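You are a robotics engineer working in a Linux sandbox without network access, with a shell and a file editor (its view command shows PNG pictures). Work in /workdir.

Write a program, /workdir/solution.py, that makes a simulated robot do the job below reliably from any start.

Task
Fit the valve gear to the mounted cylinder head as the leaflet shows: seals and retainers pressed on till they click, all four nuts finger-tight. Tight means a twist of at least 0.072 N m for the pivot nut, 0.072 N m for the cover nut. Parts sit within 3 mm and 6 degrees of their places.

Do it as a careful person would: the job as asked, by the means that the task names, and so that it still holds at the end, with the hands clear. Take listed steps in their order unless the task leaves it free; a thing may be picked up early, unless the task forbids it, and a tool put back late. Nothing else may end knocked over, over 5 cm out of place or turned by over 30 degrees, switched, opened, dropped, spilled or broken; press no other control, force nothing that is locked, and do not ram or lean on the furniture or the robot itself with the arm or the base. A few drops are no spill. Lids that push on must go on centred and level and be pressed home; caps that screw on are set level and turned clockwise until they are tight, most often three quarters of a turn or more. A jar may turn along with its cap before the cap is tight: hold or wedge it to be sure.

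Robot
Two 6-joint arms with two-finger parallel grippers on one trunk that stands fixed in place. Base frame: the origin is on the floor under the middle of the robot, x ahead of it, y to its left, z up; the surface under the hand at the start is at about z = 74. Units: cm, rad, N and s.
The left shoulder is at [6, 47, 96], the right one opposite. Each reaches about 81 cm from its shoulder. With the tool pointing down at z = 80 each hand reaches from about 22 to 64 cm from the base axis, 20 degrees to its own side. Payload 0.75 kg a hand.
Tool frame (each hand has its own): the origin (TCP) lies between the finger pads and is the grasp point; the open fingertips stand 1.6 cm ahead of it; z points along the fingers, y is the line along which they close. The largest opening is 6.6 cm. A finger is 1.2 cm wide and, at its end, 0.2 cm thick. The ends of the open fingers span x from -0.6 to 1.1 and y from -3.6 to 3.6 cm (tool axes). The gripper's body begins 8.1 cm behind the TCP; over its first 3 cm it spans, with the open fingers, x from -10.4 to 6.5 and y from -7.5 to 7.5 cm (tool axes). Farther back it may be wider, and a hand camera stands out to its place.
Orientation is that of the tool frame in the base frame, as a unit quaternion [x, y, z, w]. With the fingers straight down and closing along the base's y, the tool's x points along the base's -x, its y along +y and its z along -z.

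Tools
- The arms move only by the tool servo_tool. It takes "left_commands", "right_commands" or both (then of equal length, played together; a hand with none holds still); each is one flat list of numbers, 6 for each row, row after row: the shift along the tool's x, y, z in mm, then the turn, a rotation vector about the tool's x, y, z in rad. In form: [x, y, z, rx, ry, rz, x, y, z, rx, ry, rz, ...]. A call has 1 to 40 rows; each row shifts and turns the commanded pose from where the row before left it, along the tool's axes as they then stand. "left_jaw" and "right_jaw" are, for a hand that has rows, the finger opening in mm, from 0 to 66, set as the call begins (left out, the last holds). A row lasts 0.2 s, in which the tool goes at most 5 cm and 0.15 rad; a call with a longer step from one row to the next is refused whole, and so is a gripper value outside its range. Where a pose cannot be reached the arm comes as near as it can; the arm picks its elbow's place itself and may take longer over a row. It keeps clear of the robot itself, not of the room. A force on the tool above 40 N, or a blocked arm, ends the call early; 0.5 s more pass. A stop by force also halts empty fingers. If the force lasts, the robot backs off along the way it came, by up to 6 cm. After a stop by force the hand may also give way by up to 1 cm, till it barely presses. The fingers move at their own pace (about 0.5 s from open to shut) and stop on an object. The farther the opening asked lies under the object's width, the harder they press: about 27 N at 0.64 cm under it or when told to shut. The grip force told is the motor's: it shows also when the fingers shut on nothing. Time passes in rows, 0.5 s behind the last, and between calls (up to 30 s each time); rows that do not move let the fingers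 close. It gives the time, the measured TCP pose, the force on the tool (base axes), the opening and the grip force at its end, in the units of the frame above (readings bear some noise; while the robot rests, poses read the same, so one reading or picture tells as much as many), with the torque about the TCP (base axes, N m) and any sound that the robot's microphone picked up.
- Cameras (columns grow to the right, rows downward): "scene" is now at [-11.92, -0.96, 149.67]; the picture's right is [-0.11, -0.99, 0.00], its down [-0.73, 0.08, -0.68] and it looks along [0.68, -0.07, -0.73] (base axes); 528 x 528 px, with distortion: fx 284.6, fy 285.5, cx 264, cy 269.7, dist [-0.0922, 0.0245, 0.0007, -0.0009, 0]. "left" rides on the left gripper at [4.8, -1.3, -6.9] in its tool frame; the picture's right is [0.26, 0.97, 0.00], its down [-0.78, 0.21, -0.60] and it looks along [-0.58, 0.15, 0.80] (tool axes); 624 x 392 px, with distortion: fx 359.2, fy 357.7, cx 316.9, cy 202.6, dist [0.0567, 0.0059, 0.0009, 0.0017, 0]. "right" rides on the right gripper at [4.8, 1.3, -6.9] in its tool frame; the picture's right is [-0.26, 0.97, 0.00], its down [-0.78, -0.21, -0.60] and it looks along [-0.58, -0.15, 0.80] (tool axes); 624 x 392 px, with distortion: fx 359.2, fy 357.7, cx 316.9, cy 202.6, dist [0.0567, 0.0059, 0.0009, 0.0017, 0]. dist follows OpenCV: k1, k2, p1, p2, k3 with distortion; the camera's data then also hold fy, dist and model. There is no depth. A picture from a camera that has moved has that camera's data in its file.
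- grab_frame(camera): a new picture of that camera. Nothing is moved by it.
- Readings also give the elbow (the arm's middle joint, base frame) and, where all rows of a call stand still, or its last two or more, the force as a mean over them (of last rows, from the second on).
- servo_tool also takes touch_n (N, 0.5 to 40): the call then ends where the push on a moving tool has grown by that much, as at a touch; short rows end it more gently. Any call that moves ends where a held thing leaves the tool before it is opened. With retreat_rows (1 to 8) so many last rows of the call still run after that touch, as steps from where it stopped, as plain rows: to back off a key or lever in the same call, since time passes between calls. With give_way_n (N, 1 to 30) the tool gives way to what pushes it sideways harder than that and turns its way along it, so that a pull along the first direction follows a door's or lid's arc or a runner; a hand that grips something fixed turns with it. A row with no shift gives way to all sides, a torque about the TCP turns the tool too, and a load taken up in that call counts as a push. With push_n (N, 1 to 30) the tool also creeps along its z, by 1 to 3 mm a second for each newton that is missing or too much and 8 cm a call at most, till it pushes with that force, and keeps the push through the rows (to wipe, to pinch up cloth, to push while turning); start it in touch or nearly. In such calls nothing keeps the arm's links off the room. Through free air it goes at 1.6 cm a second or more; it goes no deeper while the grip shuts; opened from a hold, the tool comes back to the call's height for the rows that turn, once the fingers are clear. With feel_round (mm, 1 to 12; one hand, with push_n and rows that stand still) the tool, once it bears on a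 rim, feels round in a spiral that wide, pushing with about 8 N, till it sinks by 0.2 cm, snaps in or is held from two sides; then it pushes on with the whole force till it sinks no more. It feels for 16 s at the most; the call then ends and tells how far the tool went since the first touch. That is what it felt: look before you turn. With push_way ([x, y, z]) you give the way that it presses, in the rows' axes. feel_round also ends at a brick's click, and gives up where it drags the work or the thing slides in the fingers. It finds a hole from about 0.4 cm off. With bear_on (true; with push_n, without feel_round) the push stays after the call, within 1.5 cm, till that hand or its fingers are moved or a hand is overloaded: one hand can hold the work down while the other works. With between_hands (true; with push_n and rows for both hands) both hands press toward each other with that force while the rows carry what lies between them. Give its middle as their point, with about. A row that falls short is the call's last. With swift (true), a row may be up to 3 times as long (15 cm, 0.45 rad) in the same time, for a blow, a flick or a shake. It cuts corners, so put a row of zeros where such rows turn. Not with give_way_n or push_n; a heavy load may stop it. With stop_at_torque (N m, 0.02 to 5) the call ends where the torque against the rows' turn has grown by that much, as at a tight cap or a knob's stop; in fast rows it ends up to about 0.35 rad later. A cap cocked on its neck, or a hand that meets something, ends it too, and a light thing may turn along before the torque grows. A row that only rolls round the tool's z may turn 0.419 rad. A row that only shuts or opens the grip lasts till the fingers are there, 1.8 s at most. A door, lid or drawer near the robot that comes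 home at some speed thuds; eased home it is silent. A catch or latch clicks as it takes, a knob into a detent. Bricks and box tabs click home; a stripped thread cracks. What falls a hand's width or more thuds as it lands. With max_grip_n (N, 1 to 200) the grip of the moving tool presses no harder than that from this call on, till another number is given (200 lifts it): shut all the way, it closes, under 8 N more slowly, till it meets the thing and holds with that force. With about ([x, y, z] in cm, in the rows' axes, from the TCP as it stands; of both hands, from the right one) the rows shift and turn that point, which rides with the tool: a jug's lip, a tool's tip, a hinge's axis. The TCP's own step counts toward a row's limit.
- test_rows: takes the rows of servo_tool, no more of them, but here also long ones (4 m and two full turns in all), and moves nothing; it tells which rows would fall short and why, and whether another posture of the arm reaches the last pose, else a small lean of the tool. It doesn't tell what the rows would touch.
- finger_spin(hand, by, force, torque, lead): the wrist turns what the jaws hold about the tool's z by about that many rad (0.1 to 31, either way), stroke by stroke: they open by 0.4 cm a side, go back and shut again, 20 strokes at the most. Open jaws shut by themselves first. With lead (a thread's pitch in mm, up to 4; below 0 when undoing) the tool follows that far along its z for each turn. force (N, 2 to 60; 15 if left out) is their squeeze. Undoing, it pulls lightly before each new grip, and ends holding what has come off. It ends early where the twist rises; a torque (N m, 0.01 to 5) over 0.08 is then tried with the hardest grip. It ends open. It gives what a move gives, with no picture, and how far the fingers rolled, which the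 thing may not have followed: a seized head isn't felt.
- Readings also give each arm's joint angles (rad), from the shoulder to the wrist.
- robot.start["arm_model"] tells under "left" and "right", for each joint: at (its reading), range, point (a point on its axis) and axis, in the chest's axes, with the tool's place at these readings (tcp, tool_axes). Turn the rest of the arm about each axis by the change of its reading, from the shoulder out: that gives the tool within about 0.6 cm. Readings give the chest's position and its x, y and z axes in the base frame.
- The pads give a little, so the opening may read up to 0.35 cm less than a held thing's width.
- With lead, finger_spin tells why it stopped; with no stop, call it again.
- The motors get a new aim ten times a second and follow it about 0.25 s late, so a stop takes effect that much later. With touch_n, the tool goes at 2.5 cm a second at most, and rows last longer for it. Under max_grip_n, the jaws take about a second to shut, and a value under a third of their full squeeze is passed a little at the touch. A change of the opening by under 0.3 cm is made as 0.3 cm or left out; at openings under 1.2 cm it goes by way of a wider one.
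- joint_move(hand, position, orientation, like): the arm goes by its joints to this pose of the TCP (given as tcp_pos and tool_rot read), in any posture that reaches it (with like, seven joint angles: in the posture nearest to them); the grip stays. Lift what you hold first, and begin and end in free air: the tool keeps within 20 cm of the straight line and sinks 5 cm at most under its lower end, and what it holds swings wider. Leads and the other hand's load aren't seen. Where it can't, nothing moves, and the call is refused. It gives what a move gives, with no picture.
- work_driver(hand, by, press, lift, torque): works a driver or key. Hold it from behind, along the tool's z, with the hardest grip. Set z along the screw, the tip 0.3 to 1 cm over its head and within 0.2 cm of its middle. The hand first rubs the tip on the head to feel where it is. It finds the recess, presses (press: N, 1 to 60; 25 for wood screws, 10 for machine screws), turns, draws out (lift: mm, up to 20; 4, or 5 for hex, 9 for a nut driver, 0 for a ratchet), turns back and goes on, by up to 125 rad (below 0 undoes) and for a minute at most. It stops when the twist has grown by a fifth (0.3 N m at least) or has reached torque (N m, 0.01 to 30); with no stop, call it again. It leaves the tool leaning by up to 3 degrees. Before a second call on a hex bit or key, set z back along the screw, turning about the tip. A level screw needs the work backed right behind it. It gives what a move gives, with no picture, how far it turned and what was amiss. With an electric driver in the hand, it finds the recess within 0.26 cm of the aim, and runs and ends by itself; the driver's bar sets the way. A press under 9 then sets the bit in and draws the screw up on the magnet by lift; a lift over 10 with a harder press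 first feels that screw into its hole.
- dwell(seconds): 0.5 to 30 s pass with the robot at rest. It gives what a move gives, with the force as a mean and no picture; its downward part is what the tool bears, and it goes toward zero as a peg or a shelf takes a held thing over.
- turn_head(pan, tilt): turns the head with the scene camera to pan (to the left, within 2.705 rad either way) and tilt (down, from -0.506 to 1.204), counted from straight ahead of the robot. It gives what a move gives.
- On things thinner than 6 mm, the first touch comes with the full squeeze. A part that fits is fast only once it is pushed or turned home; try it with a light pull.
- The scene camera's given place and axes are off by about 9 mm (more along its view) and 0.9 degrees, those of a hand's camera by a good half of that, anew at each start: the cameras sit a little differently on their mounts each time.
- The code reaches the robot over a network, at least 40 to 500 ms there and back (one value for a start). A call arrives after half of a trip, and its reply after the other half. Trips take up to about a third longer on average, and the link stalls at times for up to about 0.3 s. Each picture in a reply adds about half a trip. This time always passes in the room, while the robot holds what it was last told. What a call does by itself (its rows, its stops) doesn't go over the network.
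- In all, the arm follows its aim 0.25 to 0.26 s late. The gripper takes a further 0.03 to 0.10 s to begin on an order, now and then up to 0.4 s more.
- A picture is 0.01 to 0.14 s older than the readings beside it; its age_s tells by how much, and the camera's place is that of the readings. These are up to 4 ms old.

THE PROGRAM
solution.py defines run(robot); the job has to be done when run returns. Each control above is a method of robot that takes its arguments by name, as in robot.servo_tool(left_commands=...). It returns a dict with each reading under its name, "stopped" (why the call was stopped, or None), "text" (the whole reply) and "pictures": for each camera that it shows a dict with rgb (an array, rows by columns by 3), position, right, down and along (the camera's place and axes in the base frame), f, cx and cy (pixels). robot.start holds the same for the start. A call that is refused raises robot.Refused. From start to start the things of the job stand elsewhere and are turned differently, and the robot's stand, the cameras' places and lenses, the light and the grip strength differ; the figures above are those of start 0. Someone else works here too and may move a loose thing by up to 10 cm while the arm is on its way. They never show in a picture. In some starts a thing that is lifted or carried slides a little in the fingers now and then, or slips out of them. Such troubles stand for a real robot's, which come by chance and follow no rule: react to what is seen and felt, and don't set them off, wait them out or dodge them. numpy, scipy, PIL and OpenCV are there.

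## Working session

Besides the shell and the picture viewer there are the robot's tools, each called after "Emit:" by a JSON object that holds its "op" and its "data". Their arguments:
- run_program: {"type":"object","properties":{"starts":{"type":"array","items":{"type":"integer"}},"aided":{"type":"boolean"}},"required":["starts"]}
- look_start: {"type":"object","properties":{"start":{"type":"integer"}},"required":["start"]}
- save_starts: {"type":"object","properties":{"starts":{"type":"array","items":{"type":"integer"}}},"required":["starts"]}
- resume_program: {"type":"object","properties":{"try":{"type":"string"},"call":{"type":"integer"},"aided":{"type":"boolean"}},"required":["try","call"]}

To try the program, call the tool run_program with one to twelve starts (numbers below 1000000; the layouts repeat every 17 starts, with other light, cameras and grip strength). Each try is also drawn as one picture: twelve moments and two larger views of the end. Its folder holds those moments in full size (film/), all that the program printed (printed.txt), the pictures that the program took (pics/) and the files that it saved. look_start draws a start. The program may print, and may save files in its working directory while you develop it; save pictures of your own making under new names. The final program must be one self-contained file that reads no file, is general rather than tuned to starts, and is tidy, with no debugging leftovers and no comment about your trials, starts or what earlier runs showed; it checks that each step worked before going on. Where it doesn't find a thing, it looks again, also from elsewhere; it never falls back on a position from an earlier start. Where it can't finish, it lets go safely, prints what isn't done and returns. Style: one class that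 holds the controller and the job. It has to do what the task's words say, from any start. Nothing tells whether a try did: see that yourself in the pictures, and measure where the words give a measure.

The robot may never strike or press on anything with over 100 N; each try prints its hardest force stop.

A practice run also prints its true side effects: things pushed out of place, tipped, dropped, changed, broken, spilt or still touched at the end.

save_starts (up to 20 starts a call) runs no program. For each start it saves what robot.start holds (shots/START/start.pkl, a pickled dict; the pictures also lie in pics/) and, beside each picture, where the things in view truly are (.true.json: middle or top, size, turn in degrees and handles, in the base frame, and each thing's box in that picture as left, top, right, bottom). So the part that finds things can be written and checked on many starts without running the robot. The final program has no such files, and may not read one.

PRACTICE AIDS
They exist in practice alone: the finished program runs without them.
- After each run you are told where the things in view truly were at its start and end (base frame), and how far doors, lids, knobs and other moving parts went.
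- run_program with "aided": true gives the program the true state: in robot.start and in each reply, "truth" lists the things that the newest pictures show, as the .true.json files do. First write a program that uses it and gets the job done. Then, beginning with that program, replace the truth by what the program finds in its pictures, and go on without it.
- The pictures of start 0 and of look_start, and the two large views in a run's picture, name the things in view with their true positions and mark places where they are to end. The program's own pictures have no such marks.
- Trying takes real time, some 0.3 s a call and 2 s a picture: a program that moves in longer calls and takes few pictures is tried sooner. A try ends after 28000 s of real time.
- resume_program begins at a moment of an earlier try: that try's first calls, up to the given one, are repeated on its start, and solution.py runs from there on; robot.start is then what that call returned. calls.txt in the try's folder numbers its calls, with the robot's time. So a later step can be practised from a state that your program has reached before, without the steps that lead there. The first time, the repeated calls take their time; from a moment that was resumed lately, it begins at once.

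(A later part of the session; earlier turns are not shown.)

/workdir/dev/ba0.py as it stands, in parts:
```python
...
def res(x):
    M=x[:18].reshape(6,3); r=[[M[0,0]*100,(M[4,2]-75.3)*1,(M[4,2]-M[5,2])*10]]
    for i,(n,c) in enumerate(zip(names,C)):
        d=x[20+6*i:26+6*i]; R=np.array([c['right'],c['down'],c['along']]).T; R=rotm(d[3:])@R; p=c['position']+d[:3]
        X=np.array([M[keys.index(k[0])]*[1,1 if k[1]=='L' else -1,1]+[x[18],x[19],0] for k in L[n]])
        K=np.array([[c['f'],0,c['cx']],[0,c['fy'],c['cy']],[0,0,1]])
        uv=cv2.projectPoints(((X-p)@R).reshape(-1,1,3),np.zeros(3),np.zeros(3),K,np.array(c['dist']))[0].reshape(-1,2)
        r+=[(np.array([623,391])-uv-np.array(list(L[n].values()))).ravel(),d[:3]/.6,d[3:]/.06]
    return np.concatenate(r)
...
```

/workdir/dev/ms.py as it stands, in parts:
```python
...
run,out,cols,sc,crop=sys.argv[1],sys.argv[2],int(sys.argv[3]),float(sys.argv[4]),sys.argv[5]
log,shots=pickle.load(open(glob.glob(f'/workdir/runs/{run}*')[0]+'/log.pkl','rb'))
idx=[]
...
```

View /workdir/dev/a.png

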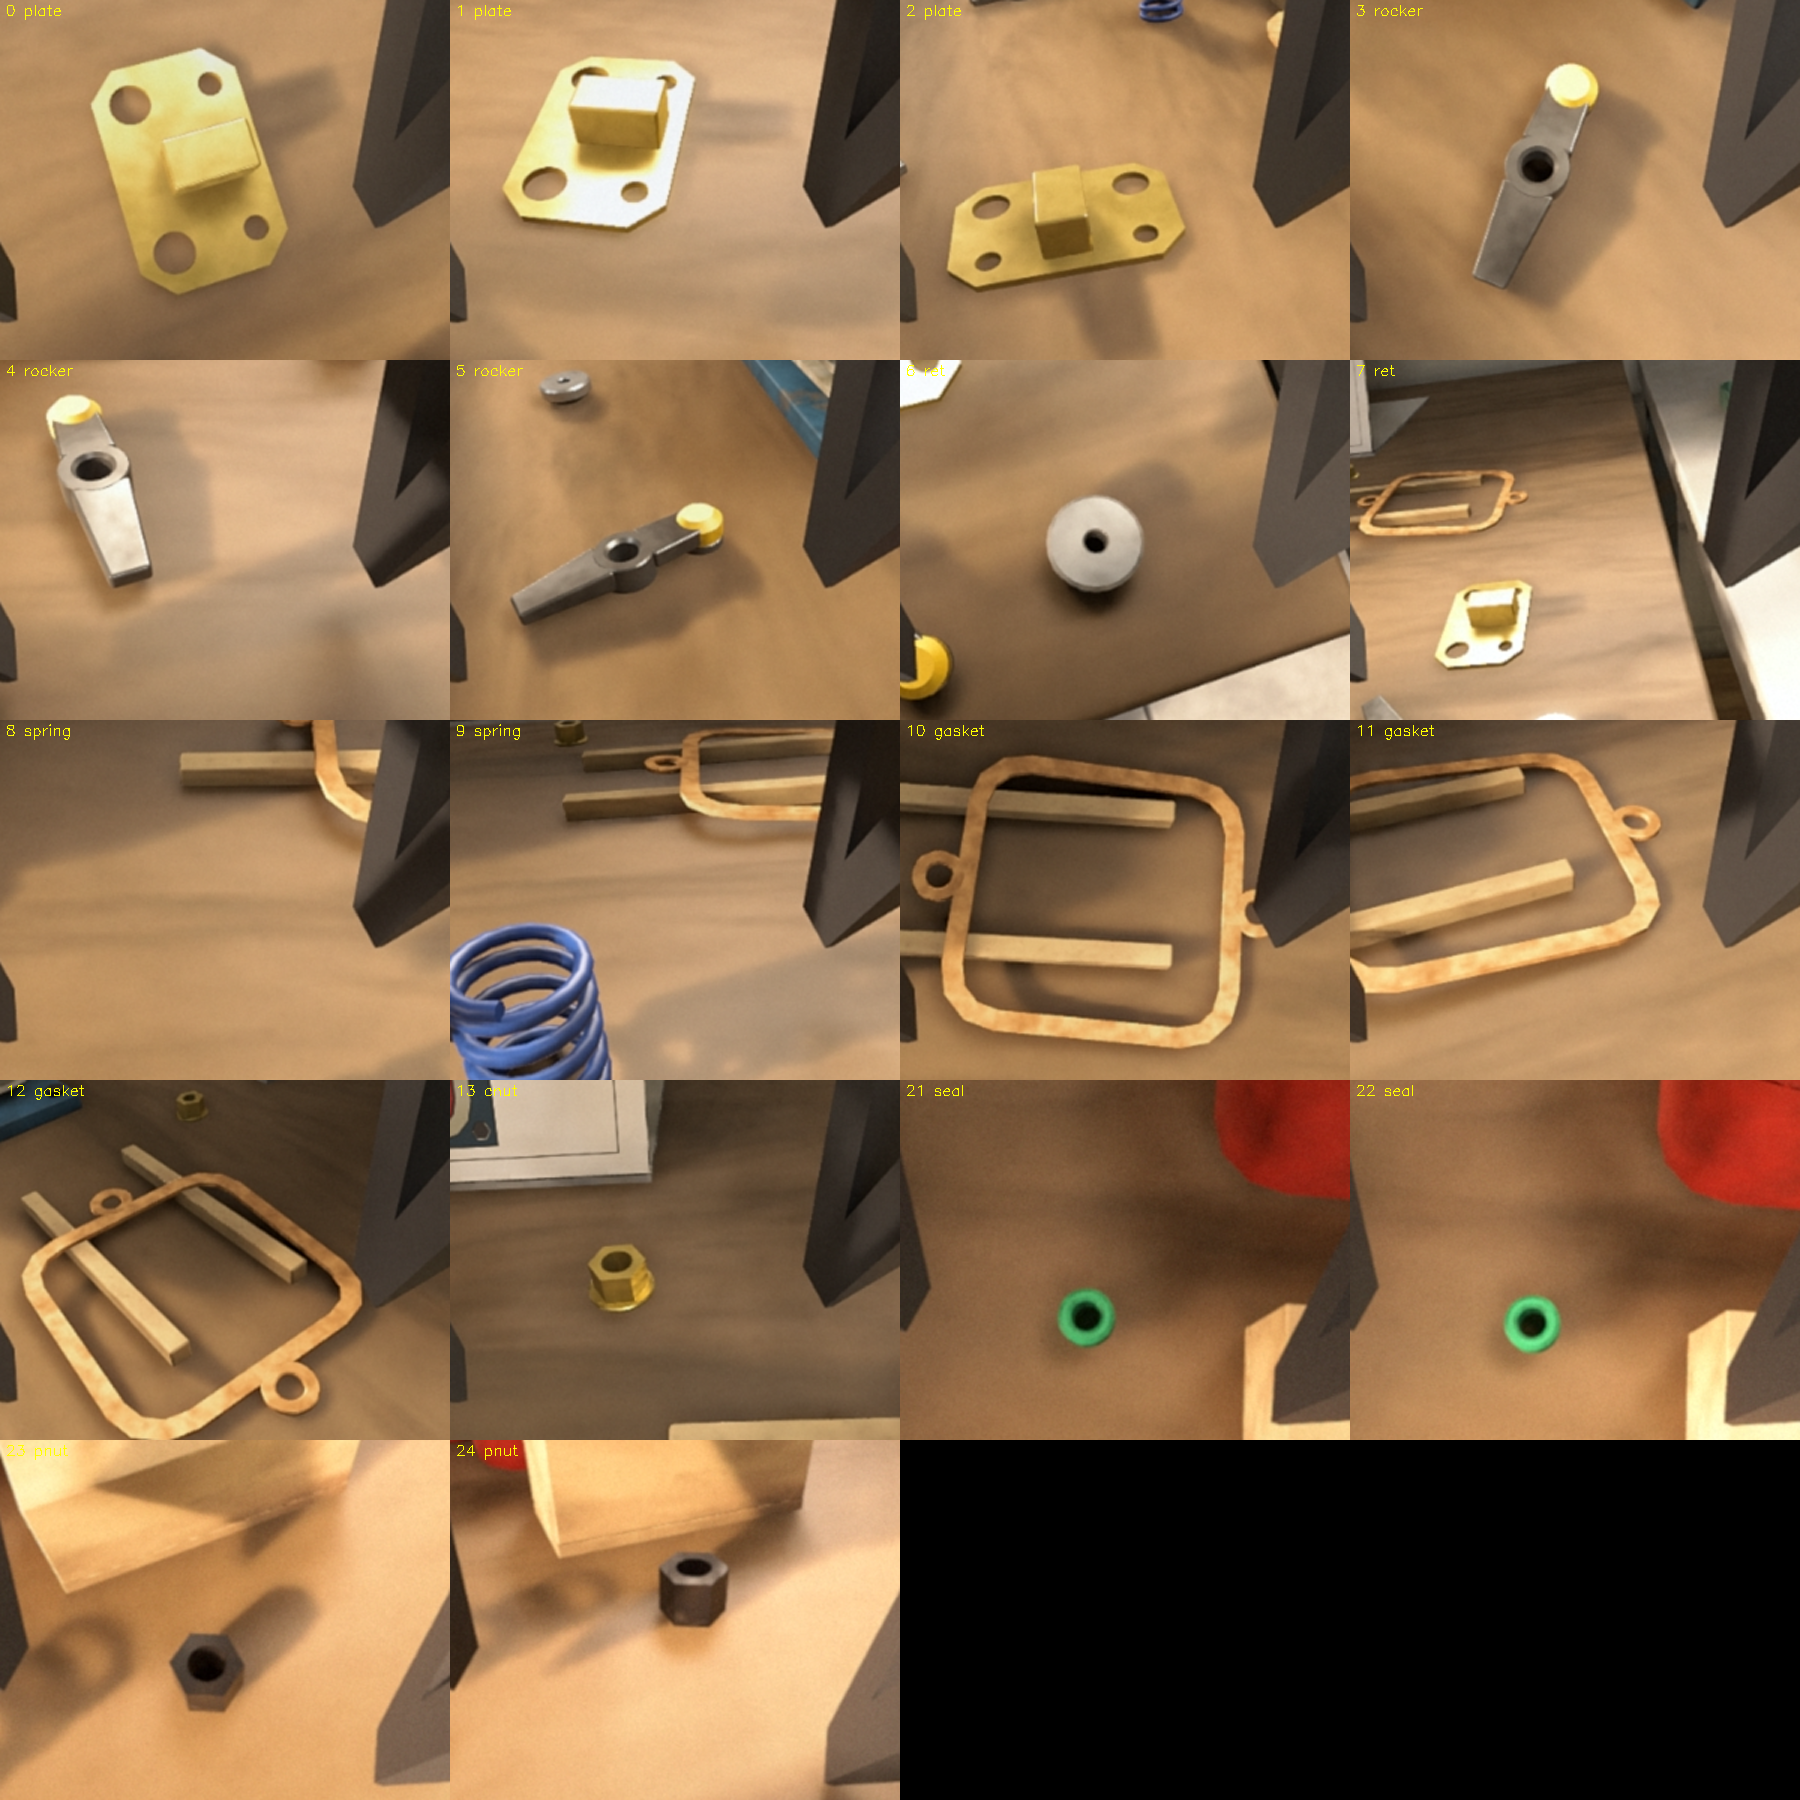

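View /workdir/dev/b.png

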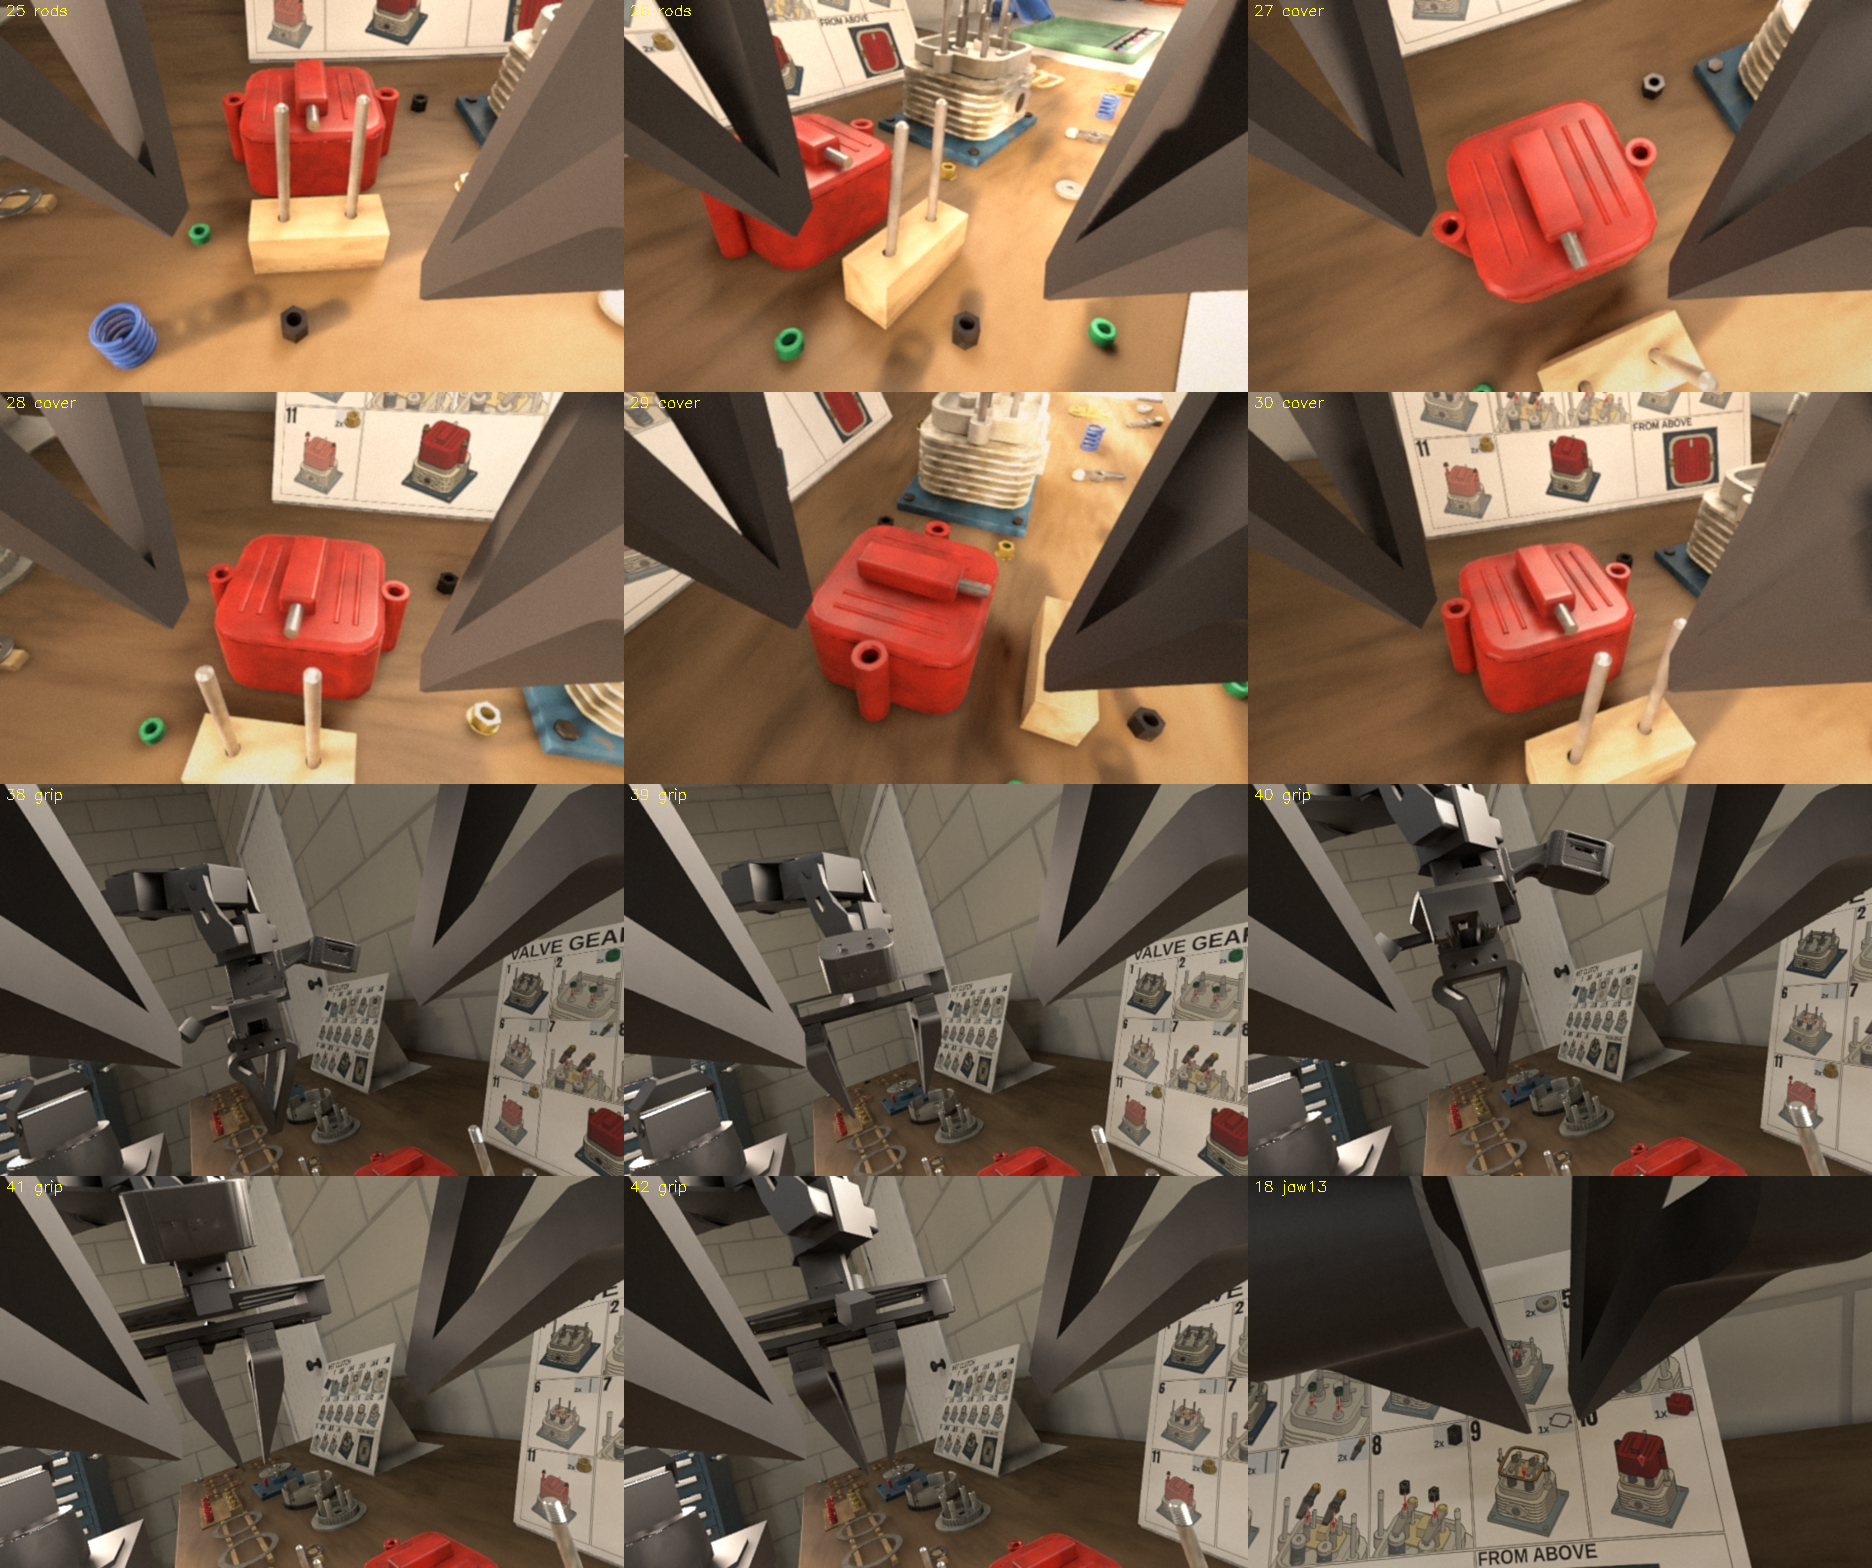

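```bash
cd /workdir; python3 - <<'E'
import pickle,cv2,numpy as np
log,shots=pickle.load(open('runs/005_start0/log.pkl','rb'))
for n,k,r in log:
    if r.get('stopped'): print(n,r['stopped'],r['left_tcp_pos'],r['left_contact_force'],r['text'][:300])
ims=[]
for i in [14,16,18,31,33,35]:
    im=shots[i]['rgb'][::-1,::-1,::-1].astype(np.float32)/255
    im=(im**0.6*255).astype(np.uint8).copy()
    for x in range(0,624,50): cv2.line(im,(x,385),(x,391),(0,255,255)); cv2.putText(im,str(x),(x,382),0,.35,(0,255,255))
    for y in range(0,392,50): cv2.line(im,(0,y),(6,y),(0,255,255)); cv2.putText(im,str(y),(8,y+4),0,.35,(0,255,255))
    ims.append(im)
cv2.imwrite('dev/a.png',np.vstack([np.hstack(ims[:3]),np.hstack(ims[3:])]))
E
```

```text
servo_tool stopped in row 2 (left hand): the force on the tool passed its limit at 45 N (the readings are from after the stop); the commanded pose is now the measured one [36.81, 26.07, 78.76] [-5.4, 2.0, 1.5] clock: 111.8
left_tcp_pos: [36.81, 26.07, 78.76]
left_tool_rot: [0.017, 0.987, -0.015, -0.16]
left_contact_force: [-5.4, 2.0, 1.5]
left_wrist_torque: [0.02, -0.15, -0.05]
left_grip_width: 6.59
left_finger_force: 0.0
left_joint angles: [0.503, 0.55, 0.0, 1.784, 0.199, 1.089, 0.351]
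left_elbow: [24.2,
```

View /workdir/dev/a.png

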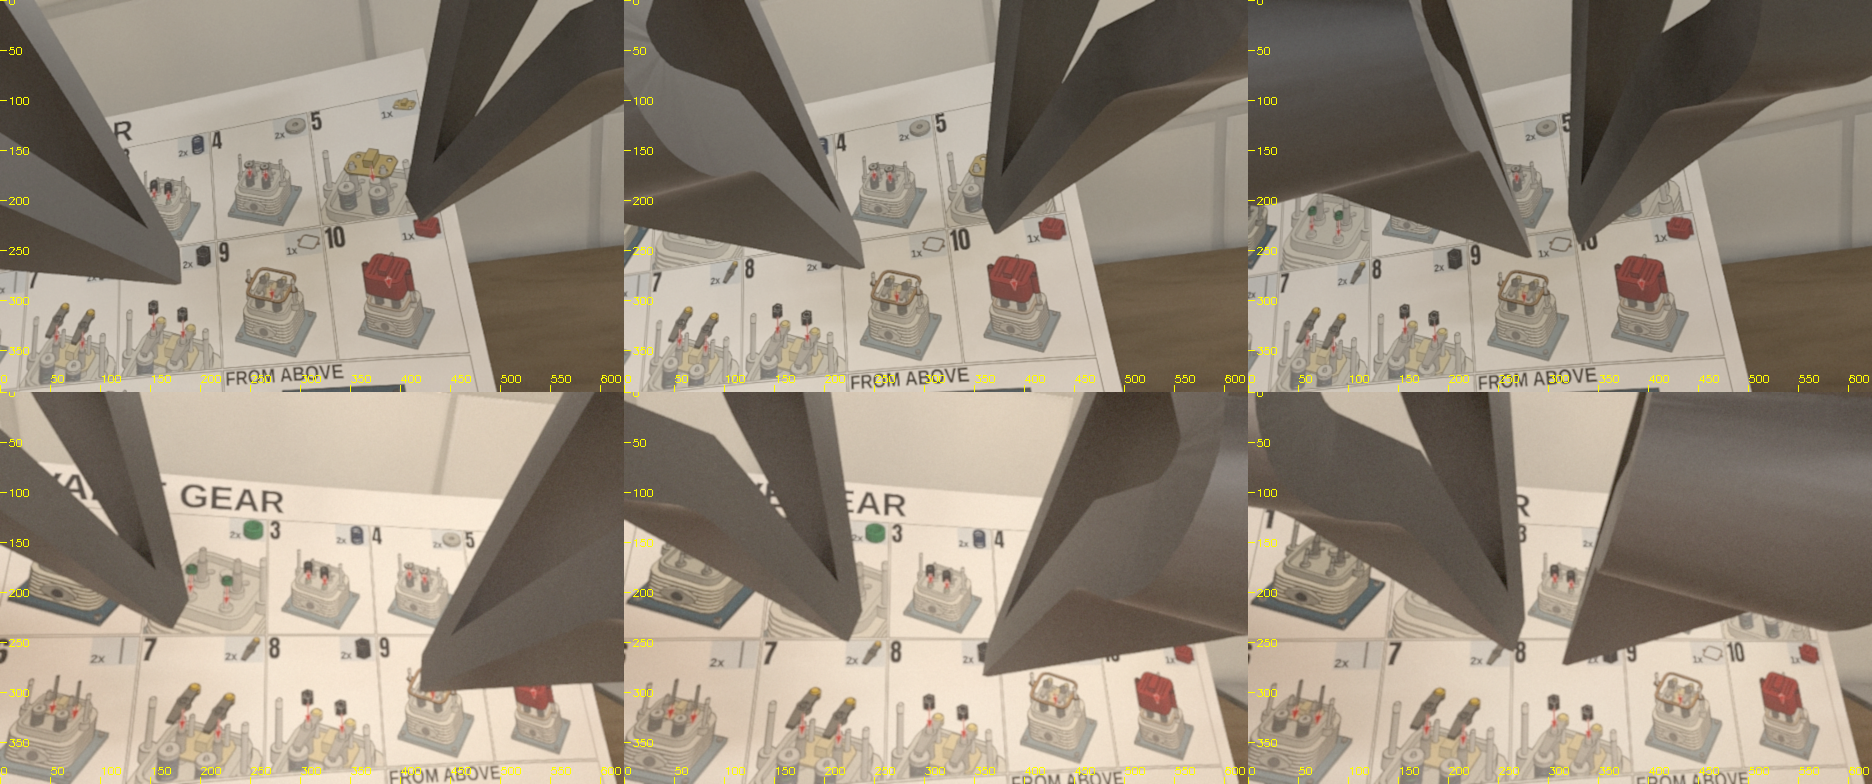

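```bash
mkdir -p /workdir/src; cd /workdir; cat > src/a_geom.py <<'E'
import math

import cv2
import numpy as np
from scipy.spatial.transform import Rotation

TABLE = 74.0
UP = np.array([0.0, 0.0, 1.0])
DEG = math.pi / 180


# ------------------------------------------------------------------------------- poses

def turn(vector):
    return cv2.Rodrigues(np.asarray(vector, float))[0]


def turn_vector(matrix):
    return Rotation.from_matrix(matrix[:3, :3]).as_rotvec()


def pose(place=(0, 0, 0), yaw=0.0, axes=None):
    out = np.eye(4)
    out[:3, :3] = turn([0, 0, yaw]) if axes is None else axes
    out[:3, 3] = place
    return out


def inv(a):
    return pose(-a[:3, :3].T @ a[:3, 3], axes=a[:3, :3].T)


def apply(a, points):
    return np.asarray(points, float) @ a[:3, :3].T + a[:3, 3]


def shifted(a, shift):
    return pose(a[:3, 3] + shift, axes=a[:3, :3])


def nudged(a, step):
    """The pose shifted by step[:3] and turned about its own origin by step[3:]."""
    return pose(a[:3, 3] + step[:3], axes=turn(step[3:]) @ a[:3, :3])


def step_between(a, b):
    return np.r_[b[:3, 3] - a[:3, 3], turn_vector(b[:3, :3] @ a[:3, :3].T)]


def blend(a, b, share):
    return nudged(a, step_between(a, b) * share)


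def yaw_of(a):
    return math.atan2(a[1, 0] - a[0, 1], a[0, 0] + a[1, 1])


def lean_of(a):
    return math.acos(min(1.0, max(-1.0, a[2, 2])))


def wrap(angle, period=2 * math.pi):
    return (angle + period / 2) % period - period / 2


def unit(v):
    return v / np.maximum(np.linalg.norm(v, axis=-1, keepdims=True), 1e-12)


def norm(v):
    return float(np.linalg.norm(v))


def level(yaw):
    return np.array([math.cos(yaw), math.sin(yaw), 0.0])


# ------------------------------------------------------------------------------ shapes

class Solid:
    """The convex hull of two rings of corners, less its holes."""

    def __init__(self, low, high, holes=(), edges="lhs"):
        self.low, self.high = np.array(low, float), np.array(high, float)
        self.holes, self.edges = list(holes), edges
        corners = np.vstack([self.low, self.high])
        self.centre = corners.mean(0)
        self.radius = np.linalg.norm(corners - self.centre, axis=1).max()
        after_low, after_high = np.roll(self.low, -1, 0), np.roll(self.high, -1, 0)
        normals = np.vstack([np.cross(after_high - self.low, self.high - after_low),
                             np.cross(self.low, after_low).sum(0), np.cross(self.high, after_high).sum(0)])
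        spots = np.vstack([(self.low + after_high) / 2, self.low[0], self.high[0]])
        self.normals = unit(normals) * np.sign(np.sum(normals * (spots - self.centre), 1))[:, None]
        self.offsets = np.sum(self.normals * spots, 1)

    def samples(self, gap):
        """Rows of (point, step along the edge, the normals of the two faces that meet there)."""
        k, n, rows = len(self.low), self.normals, []
        for i in range(k):
            j = (i + 1) % k
            for key, a, b, other in (("l", self.low[i], self.low[j], n[k]), ("h", self.high[i], self.high[j], n[k + 1]),
                                     ("s", self.low[i], self.high[i], n[i - 1])):
                if key in self.edges:
                    count = int(norm(b - a) / gap + 0.613) or 1
                    rows += [np.r_[a + (b - a) * (m + 0.5) / count, (b - a) / count, n[i], other] for m in range(count)]
        return rows + [row for hole in self.holes for row in hole.samples(gap)]

    def span(self, eye, rays, grow):
        """Where the rays enter and leave the hull, as shares of their length."""
        room, rate = self.offsets + grow - self.normals @ eye, rays @ self.normals.T
        rate[np.abs(rate) < 1e-9] = 1e-9
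        at = room / rate
        return np.where(rate < 0, at, -np.inf).max(1), np.where(rate > 0, at, np.inf).min(1)

    def blocks(self, eye, rays, grow):
        enter, leave = self.span(eye, rays, grow)
        enter, leave = np.maximum(enter, 0), np.minimum(leave, 1)
        hit = enter < leave
        for hole in self.holes:
            first, last = hole.span(eye, rays, -grow)
            hit &= (first > enter + 1e-6) | (last < leave - 1e-6)
        return hit

    def depth(self, points):
        """Roughly how far the points lie outside the solid (below zero inside)."""
        out = (points @ self.normals.T - self.offsets).max(1)
        for hole in self.holes:
            out = np.maximum(out, -(points @ hole.normals[:-2].T - hole.offsets[:-2]).max(1))
        return out


def prism(outline, z0, z1, holes=(), edges="lhs", top=None):
    def ring(points, z):
        return np.c_[np.array(points, float), np.full(len(points), z)]
    cuts = [prism(hole, z0, z1, edges="lh") if isinstance(hole, np.ndarray) else hole for hole in holes]
    return Solid(ring(outline, z0), ring(outline if top is None else top, z1), cuts, edges)


def circle(radius, x=0.0, y=0.0, sides=20):
    angles = np.arange(sides) * 2 * math.pi / sides
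    return np.c_[x + radius * np.cos(angles), y + radius * np.sin(angles)]


def rounded(x0, x1, half, radius=0.0, steps=1):
    """The outline of a rectangle from x0 to x1 with its corners cut in so many steps."""
    points = []
    for quarter, (x, y) in enumerate(((x1 - radius, half - radius), (x0 + radius, half - radius),
                                      (x0 + radius, radius - half), (x1 - radius, radius - half))):
        angles = (quarter + np.linspace(0, 1, steps + 1 if radius else 1)) * math.pi / 2
        points += [(x + radius * math.cos(a), y + radius * math.sin(a)) for a in angles]
    return np.array(points)


class Shape:
    """Solids in a frame of their own, with sample points along their edges."""

    def __init__(self, solids, gap=0.15, bloom=0.0):
        self.solids, self.bloom = solids, bloom
        rows = np.array([row for solid in solids for row in solid.samples(gap)]).reshape(-1, 12)
        self.points, self.steps, self.first, self.second = rows[:, :3], rows[:, 3:6], rows[:, 6:9], rows[:, 9:]
        self.crease = np.sum(self.first * self.second, 1) < 0.75
        self.corners = np.vstack([np.vstack([s.low, s.high]) for s in solids])
        self.centre = (self.corners.min(0) + self.corners.max(0)) / 2
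        self.radius = np.linalg.norm(self.corners - self.centre, axis=1).max()

    def hides(self, eye, points, grow=-0.012):
        rays = points - eye
        hidden, ways = np.zeros(len(points), bool), unit(rays)
        for solid in self.solids:
            to = solid.centre - eye
            near = np.flatnonzero(~hidden & (to @ to - (ways @ to) ** 2 < (solid.radius + abs(grow)) ** 2))
            if len(near):
                hidden[near] = solid.blocks(eye, rays[near], grow)
        return hidden

    def depth(self, points):
        return np.min([solid.depth(points) for solid in self.solids], 0)
E
cat > src/b_view.py <<'E'


# ---------------------------------------------------------------------------- pictures

class View:
    """A picture without distortion (a hand's is also turned upright) and its camera's pose."""

    def __init__(self, picture, upright=True):
        rgb = np.asarray(picture["rgb"])
        height, width = rgb.shape[:2]
        self.f, self.centre = float(picture["f"]), np.array([picture["cx"], picture["cy"]], float)
        lens = np.array([[self.f, 0, self.centre[0]], [0, picture.get("fy", self.f), self.centre[1]], [0, 0, 1]])
        plain = np.array([[self.f, 0, self.centre[0]], [0, self.f, self.centre[1]], [0, 0, 1]])
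        maps = cv2.initUndistortRectifyMap(lens, np.array(picture.get("dist", np.zeros(5)), float), None, plain,
                                           (width, height), cv2.CV_32FC1)
        axes = Rotation.from_matrix(np.array([picture["right"], picture["down"], picture["along"]]).T).as_matrix()
        if upright:
            maps = [np.ascontiguousarray(m[::-1, ::-1]) for m in maps]
            self.centre = np.array([width - 1, height - 1]) - self.centre
            axes = axes * [-1, -1, 1]
        self.rgb = cv2.remap(rgb.astype(np.float32), maps[0], maps[1], cv2.INTER_CUBIC,
                             borderMode=cv2.BORDER_REPLICATE).clip(0, 255)
        self.valid = (maps[0] > 2) & (maps[0] < width - 3) & (maps[1] > 2) & (maps[1] < height - 3)
        self.smooth = cv2.GaussianBlur(self.rgb, (0, 0), 0.6)
        self.size = np.array([width, height])
        self.read = self.pose = pose(picture["position"], axes=axes)
        self.fingers = []

    def project(self, points):
        local = apply(inv(self.pose), points)
        return local[..., :2] / np.maximum(local[..., 2:], 0.3) * self.f + self.centre

    def rays(self, pixels):
        flat = (np.asarray(pixels, float) - self.centre) / self.f
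        return np.concatenate([flat, np.ones_like(flat[..., :1])], -1) @ self.pose[:3, :3].T

    def on_plane(self, pixels, z):
        rays = self.rays(pixels)
        return self.pose[:3, 3] + rays * ((z - self.pose[2, 3]) / np.minimum(rays[..., 2:], -1e-3))

    def inside(self, pixels):
        spots = np.round(pixels).astype(int)
        within = np.all((spots >= 0) & (spots < self.size), -1)
        spots = spots.clip(0, self.size - 1)
        return within & self.valid[spots[..., 1], spots[..., 0]]

    def colours(self, pixels, image=None):
        pixels = np.asarray(pixels, np.float32)
        grid = pixels.reshape(-1, pixels.shape[-2], 2)
        out = cv2.remap(self.smooth if image is None else image, grid[..., 0], grid[..., 1], cv2.INTER_CUBIC,
                        borderMode=cv2.BORDER_REPLICATE)
        return out.reshape(*pixels.shape[:-1], -1)

    def sees(self, points, others=(), margin=0.06):
        """Which points lie in the picture, clear of the fingers and of the other (shape, pose) pairs."""
        seen = self.inside(self.project(points)) & ((points - self.pose[:3, 3]) @ self.pose[:3, 2] > 1)
        blockers = [(shape, self.pose @ place, margin) for shape, place in self.fingers]
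        for shape, place, grow in blockers + [(shape, place, -0.012) for shape, place in others]:
            back, index = inv(place), np.flatnonzero(seen)
            seen[index] = ~shape.hides(apply(back, self.pose[:3, 3]), apply(back, points[index]), grow)
        return seen


class Outline:
    """The edges of a shape that a view shows, and how they move in it with the shape's pose."""

    def __init__(self, view, shape, place, others=(), margin=0.06):
        eye = apply(inv(place), view.pose[:3, 3])
        to_eye = eye - shape.points
        rim = np.sum(to_eye * shape.first, 1) * np.sum(to_eye * shape.second, 1) < 0
        index = np.flatnonzero(rim | shape.crease)
        index = index[view.sees(apply(place, shape.points[index]), [(shape, place), *others], margin)]
        self.view, self.index, self.rim = view, index, rim[index]
        points, steps = apply(place, shape.points[index]), shape.steps[index] @ place[:3, :3].T
        self.pixels = view.project(points)
        along = view.project(points + steps / 2) - view.project(points - steps / 2)
        self.weights = np.minimum(np.linalg.norm(along, axis=1) / 4, 1) * np.where(self.rim, 1.0, 0.6)
        self.along = unit(along)
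        self.normals = self.along[:, ::-1] * [1, -1]
        local = apply(inv(view.pose), points)
        rate = np.c_[self.normals, -np.sum(self.normals * local[:, :2], 1) / local[:, 2]] * view.f / local[:, 2:]
        rate = rate @ view.pose[:3, :3].T
        self.jacobian = np.c_[rate, np.cross(points - place[:3, 3], rate)]

    def candidates(self, reach, keep=5):
        """For each sample, where the picture has edges along its normal, and how clear they are."""
        offsets = np.arange(-reach - 1, reach + 1.01, 0.5)
        lines = self.pixels[:, None] + self.normals[:, None] * offsets[:, None]
        profile = np.mean([self.view.colours(lines + self.along[:, None] * side) for side in (-1.3, 0, 1.3)], 0)
        slope = np.linalg.norm(profile[:, 2:] - profile[:, :-2], axis=2)
        left, mid, right = slope[:, :-2], slope[:, 1:-1], slope[:, 2:]
        clear = mid / (1.6 + 0.03 * profile[:, 2:-2].mean(2))
        clear = np.where((mid > left) & (mid >= right), clear ** 2 / (1 + clear ** 2), 0)
        spots = offsets[2:-2] + 0.25 * ((left - right) / np.minimum(left - 2 * mid + right, -1e-6)).clip(-1, 1)
        best = np.argsort(-mid * (clear > 0), 1)[:, :keep]
        strength = np.take_along_axis(mid, best, 1)
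        return (np.take_along_axis(spots, best, 1),
                np.take_along_axis(clear, best, 1) * (strength / np.maximum(strength[:, :1], 1e-6)) ** 0.25)


def match(spots, clear, moved, width):
    """Each sample's share of belief in the edges near it, and their mean offset."""
    belief = clear * np.exp(-0.5 * ((spots - moved[..., None]) / width) ** 2)
    total = belief.sum(-1)
    return total / (total + 0.25), np.sum(belief * spots, -1) / (total + 1e-12), belief.max(-1)


class Fit:
    """A shape's pose as a picture shows it, kept near a prior pose by the given spreads."""

    def __init__(self, view, shape, prior, spread, others=(), reach=8.0, start=None, tries=24, margin=0.06):
        spread = np.asarray(spread, float)
        cover = np.diag(spread ** 2) if spread.ndim == 1 else spread
        stiffness = np.linalg.inv(cover)
        self.pose, self.score, self.length = prior if start is None else start, 0.0, 0.0
        self.info, self.cover = np.zeros((6, 6)), cover
        for span in (reach, min(reach, 4.0), 2.5):
            edge = Outline(view, shape, self.pose, others, margin)
            self.length = edge.weights.sum()
            if self.length < 3:
                self.score = 0.0
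                return
            spots, clear = edge.candidates(span + 1)
            jacobian, home = edge.jacobian, step_between(self.pose, prior)
            weights = edge.weights * min(0.6, 60 / self.length)
            steps = self.seeds(jacobian, edge.weights, cover, span, tries)
            tries = 1
            for width in np.repeat(np.geomspace(max(span / 3.5, 0.9), 0.7, 5), 2):
                share, target, _ = match(spots, clear, steps @ jacobian.T, width)
                weighted = jacobian * (share * weights / width ** 2)[..., None]
                info = weighted.transpose(0, 2, 1) @ jacobian
                pull = np.einsum("hni,hn->hi", weighted, target) + stiffness @ home
                steps = np.linalg.solve(info + stiffness, pull[..., None])[..., 0]
            agree = match(spots, clear, steps @ jacobian.T, 0.9)[2]
            best = np.argmax(agree @ weights - 0.25 * np.sum((steps - home) @ stiffness * (steps - home), 1))
            self.pose, self.info = nudged(self.pose, steps[best]), info[best]
            self.score = float(agree[best] @ edge.weights / self.length)
        self.cover = np.linalg.inv(self.info + stiffness)
        away = step_between(prior, self.pose)
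        self.surprise = math.sqrt(away @ stiffness @ away)

    @staticmethod
    def seeds(jacobian, weights, cover, span, tries):
        """Starting steps that the prior allows and that move the edges by less than the span."""
        motion = jacobian.T @ (jacobian * weights[:, None]) / weights.sum()
        root = np.linalg.cholesky(np.linalg.inv(np.linalg.inv(cover) + motion * 10 / span ** 2))
        steps = np.random.default_rng(0).normal(size=(tries, 6)) @ root.T
        steps[0] = 0
        return steps


def sweep(view, shape, places, reach, others=(), keep=4):
    """The poses, each shifted across the view by up to reach pixels, at which the edges agree best."""
    if not hasattr(view, "slopes"):
        across, down = (cv2.Sobel(view.smooth, cv2.CV_32F, *order, scale=1 / 8) for order in ((1, 0), (0, 1)))
        floor = 2.5 + 0.04 * view.smooth.mean(2)
        view.slopes = []
        for angle in np.arange(8) * math.pi / 8:
            normal = np.linalg.norm(across * math.cos(angle) + down * math.sin(angle), axis=2) ** 2
            skew = np.linalg.norm(down * math.cos(angle) - across * math.sin(angle), axis=2) ** 2
            slope = cv2.GaussianBlur(cv2.dilate(normal / (normal + 6 * skew + floor ** 2), np.ones((3, 3))), (0, 0), 1.2)
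            view.slopes.append(cv2.resize(slope - cv2.blur(slope, (21, 21)) * 0.7, None, fx=0.5, fy=0.5,
                                          interpolation=cv2.INTER_AREA))
    half = int(reach / 2) + 1
    padded = [np.pad(slope, half + 1) for slope in view.slopes]
    found = []
    for place in places:
        edge = Outline(view, shape, place, others)
        total = np.zeros((2 * half + 1, 2 * half + 1), np.float32)
        bins = np.round(np.arctan2(edge.normals[:, 1], edge.normals[:, 0]) * 8 / math.pi).astype(int) % 8
        for (u, v), k, weight in zip(np.round((edge.pixels - 0.5) / 2).astype(int) + 1, bins, edge.weights):
            total += padded[k][v:v + 2 * half + 1, u:u + 2 * half + 1] * weight
        total /= edge.weights.sum() + 5
        peaks = np.argwhere(total == cv2.dilate(total, np.ones((5, 5))))
        for v, u in sorted(peaks, key=lambda peak: -total[peak[0], peak[1]])[:2]:
            found.append((total[v, u], place, 2.0 * np.array([u - half, v - half])))
    out = []
    for _, place, shift in sorted(found, key=lambda item: -item[0])[:keep]:
        eye, middle = view.pose[:3, 3], apply(place, shape.centre)
        swing = turn(np.cross(unit(middle - eye), unit(view.rays(view.project(middle) + shift))))
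        out.append(pose(eye - swing @ eye, axes=swing) @ place)
    return out
E
cat > dev/common.py <<'E'
import sys,glob,pickle,json
import numpy as np
np.set_printoptions(precision=2,suppress=True,linewidth=200)
def load(g,files):
    for f in files: exec(compile(open('/workdir/src/'+f).read(),'/workdir/src/'+f,'exec'),g)
def shots_of(run): return pickle.load(open(glob.glob(f'/workdir/runs/{run}*')[0]+'/log.pkl','rb'))
def tile(ims,cols,out):
    import cv2
    H=max(i.shape[0] for i in ims);W=max(i.shape[1] for i in ims)
    ims=[cv2.copyMakeBorder(i,0,H-i.shape[0],0,W-i.shape[1],0) for i in ims]
    while len(ims)%cols: ims.append(ims[0]*0)
    cv2.imwrite(out,np.vstack([np.hstack(ims[i:i+cols]) for i in range(0,len(ims),cols)]))
def draw(view,pix,sc=2,box=None,label='',gamma=1):
    import cv2
    if box is None: box=(0,0,*view.size)
    x0,y0,x1,y1=[int(v) for v in box]; x0=max(x0,0);y0=max(y0,0)
    im=((view.rgb[y0:y1,x0:x1,::-1]/255)**gamma*255).astype(np.uint8); im=cv2.resize(im,None,fx=sc,fy=sc,interpolation=cv2.INTER_CUBIC)
    cols=[(0,0,255),(0,200,0),(255,0,0),(255,0,255),(0,200,255)]
    for k,P in enumerate(pix):
        for u,v in P:
            a,b=int(round((u-x0+.5)*sc-.5)),int(round((v-y0+.5)*sc-.5))
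            if 0<=a<im.shape[1]-1 and 0<=b<im.shape[0]-1: im[b:b+(2 if sc>2.5 else 1),a:a+(2 if sc>2.5 else 1)]=cols[k%5]
    cv2.putText(im,label,(4,14),0,.45,(0,255,255),1)
    return im
E
cat > dev/fingfit.py <<'E'
import sys; sys.path.insert(0,'/workdir/dev')
from common import *
load(globals(),['a_geom.py','b_view.py'])
from scipy.optimize import least_squares
log,shots=shots_of('005')
# hand-picked corners (upright raw pixels): tip far corner, tip camera-side outer corner, knee outer
obs={14:{(1,'a'):(406,194),(1,'b'):(421,220),(-1,'a'):(179,244),(-1,'b'):(180,284)},
16:{(1,'a'):(359,208),(1,'b'):(372,234),(-1,'a'):(237,238),(-1,'b'):(239,268)},
18:{(1,'a'):(321,214),(1,'b'):(331,244),(-1,'b'):(283,257),(-1,'k'):(231,151),(1,'k'):(405,114),(1,'K'):(510,92),(-1,'K'):(75,193)}}
obs[16][(-1,'k')]=(135,172); obs[16][(1,'k')]=(490,98)
for i in obs:
    v=View(shots[i]); r=shots[i]['r']; T=pose(r['right_tcp_pos'],axes=Rotation.from_quat(r['right_tool_rot']).as_matrix())
    print(i,(inv(T)@v.pose).round(3).tolist(),r['right_grip_width'])
for key in 'abkK':
    A=[];
    def res(x):
        out=[]
        for i in obs:
            v=views[i]; w=shots[i]['r']['right_grip_width']
            for (s,k),uv in obs[i].items():
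                if k==key: out+=list(v.project(np.array([x[0],x[3]-s*(w/2+x[1]),x[2]]))-uv)
        return out+[x[3]*.01]
    views={}
    for i in obs:
        v=View(shots[i]); r=shots[i]['r']; T=pose(r['right_tcp_pos'],axes=Rotation.from_quat(r['right_tool_rot']).as_matrix()); v.pose=inv(T)@v.pose; views[i]=v
    s=least_squares(res,[0,0,0,0]); print(key,s.x,np.abs(s.fun).max())
E
python3 dev/fingfit.py
```

```text
14 [[0.256, 0.776, -0.576, 4.77], [-0.967, 0.205, -0.154, 1.176], [-0.001, 0.597, 0.803, -6.983], [0.0, 0.0, 0.0, 1.0]] 6.59
16 [[0.256, 0.776, -0.577, 4.785], [-0.967, 0.203, -0.155, 1.192], [-0.003, 0.597, 0.802, -6.967], [0.0, 0.0, 0.0, 1.0]] 3.59
18 [[0.255, 0.776, -0.576, 4.784], [-0.967, 0.205, -0.153, 1.181], [-0.001, 0.596, 0.803, -6.974], [0.0, 0.0, 0.0, 1.0]] 1.29
a [-0.42 -0.01  1.68 -0.  ] 4.165757742876252
b [0.58 0.02 1.65 0.02] 3.430842257496977
k [ 1.75  0.48 -3.82  0.15] 3.9323470492172135
K [ 1.13  2.74 -3.08  0.1 ] 9.556022691972103
```

```bash
cd /workdir; cat > dev/fingfit.py <<'E'
import sys; sys.path.insert(0,'/workdir/dev')
from common import *
load(globals(),['a_geom.py','b_view.py'])
from scipy.optimize import least_squares
log,shots=shots_of('005')
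def finger(g,s,w):
    xa,xb,t0,Xa,Xb,T1,dy,gap,dz,Xo=g
    def ring(a,b,t,z,y0,bo,z2): return [(a,s*(w/2+y0),z2),(b,s*(w/2+y0),z),(bo,s*(w/2+y0+t),z),(a,s*(w/2+y0+t),z2)]
    return Solid(ring(xa,xb,t0,1.6,gap,xb,1.6+dz),ring(Xa,Xb,T1,-2.6,gap+dy,Xo,-2.6),edges='ls')
def shape(g,w): return Shape([finger(g,1,w),finger(g,-1,w)],gap=.12)
idx=[14,15,16,17,18,19,31,32,33,34,35,36]
V=[View(shots[i]) for i in idx]; W=[shots[i]['r'][shots[i]['cam']+'_grip_width'] for i in idx]
def mount(s):
    al=unit(np.array([-.577,-.154*s,.802])); rt=unit(np.array([-.256*s,.967,0])); rt=unit(rt-al*(rt@al))
    return pose([4.8,1.3*s,-6.9],axes=np.array([-rt,-np.cross(al,rt),al]).T)
g=np.array([-.5,.55,.2,-.9,1.5,1.6,0,0,0,1.5]); M={'right':mount(1),'left':mount(-1)}
for h,k in (('right',0),('left',6)):
    v=V[k]; v.pose=M[h].copy(); S=shape(g,W[k])
    best=max((Fit(v,S,np.eye(4),[.5,.5,.5,.01,.01,.01],start=p,reach=10) for p in sweep(v,S,[pose([0,0,z]) for z in(-.6,-.3,0,.3,.6)],40)),key=lambda f:f.score)
    M[h]=inv(best.pose)@M[h]; print(h,best.score,M[h][:3,3])
for it,span in enumerate([8,6,4,3,3,2,2,2]):
    J=[];r=[];w=[]
    for v,wd,i in zip(V,W,idx):
        h=shots[i]['cam']; v.pose=M[h]; S=shape(g,wd); e=Outline(v,S,np.eye(4)); spots,clear=e.candidates(span+1)
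        share,t,_=match(spots,clear,np.zeros(len(spots)),span/2.5); Jg=[]
        for k in range(len(g)):
            for d in(1e-4,-1e-4):
                g2=g.copy();g2[k]+=d;S2=shape(g2,wd)
                if len(S2.points)==len(S.points):break
            Jg.append(np.sum((v.project(S2.points[e.index])-e.pixels)*e.normals,1)/d)
        Z=np.zeros_like(e.jacobian); J.append(np.c_[np.array(Jg).T,e.jacobian if h=='right' else Z,Z if h=='right' else e.jacobian]); r.append(t); w.append(share*e.weights*np.where(e.rim,1,.2))
    J=np.vstack(J);r=np.concatenate(r);w=np.concatenate(w)
    H=J.T@(J*w[:,None]); b=J.T@(w*r)
    for o,h,s in((10,'right',1),(16,'left',-1)):
        e0=step_between(np.eye(4),M[h]@inv(mount(s))); P=np.diag([1,1,1,3e4,3e4,3e4]); H[o:o+6,o:o+6]+=P; b[o:o+6]+=P@e0
    a=np.zeros(22);a[:2]=1; H+=1e5*np.outer(a,a); b+=1e5*a*(0-g[0]-g[1]); H[:10,:10]+=np.eye(10)*3
    d=np.linalg.solve(H,b); g+=d[:10]
    M['right']=inv(nudged(np.eye(4),d[10:16]))@M['right']; M['left']=inv(nudged(np.eye(4),d[16:]))@M['left']
    print(g.round(3),'rms',np.sqrt((w*r*r).sum()/w.sum()).round(2),w.sum().round())
for h,s in(('right',1),('left',-1)): print(h,M[h][:3,3],np.degrees(step_between(mount(s),M[h])[3:]))
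pickle.dump(M,open('dev/mount0.pkl','wb'))
tile([draw(v,[Outline(v,shape(g,wd),np.eye(4)).pixels],1.5,(120,110,520,310),gamma=.6) for v,wd in list(zip(V,W))[::2]],3,'dev/a.png')
E
python3 dev/fingfit.py
```

```text
right 0.7372564225392798 [ 4.73  1.11 -7.2 ]
left 0.708963863568085 [ 4.26 -1.34 -7.07]
[-0.54  0.54  0.18 -0.97  1.51  1.71  0.02  0.01  0.03  1.48] rms 1.35 928.0
[-0.53  0.53  0.16 -1.05  1.51  1.84  0.04  0.01  0.04  1.42] rms 0.86 931.0
[-0.52  0.52  0.15 -1.1   1.5   1.92  0.05  0.01  0.01  1.37] rms 0.56 917.0
[-0.51  0.51  0.15 -1.13  1.5   1.94  0.06  0.   -0.01  1.36] rms 0.41 909.0
[-0.51  0.51  0.15 -1.14  1.5   1.94  0.07  0.   -0.01  1.35] rms 0.39 911.0
[-0.51  0.51  0.16 -1.16  1.49  1.94  0.07  0.   -0.01  1.35] rms 0.33 880.0
[-0.51  0.51  0.16 -1.16  1.49  1.94  0.08 -0.   -0.01  1.35] rms 0.32 879.0
[-0.51  0.51  0.16 -1.17  1.49  1.94  0.08 -0.   -0.01  1.35] rms 0.32 878.0
right [ 4.76  1.13 -7.17] [-0.6   0.11  0.63]
left [ 4.24 -1.43 -7.06] [ 0.06 -0.11  0.08]
```

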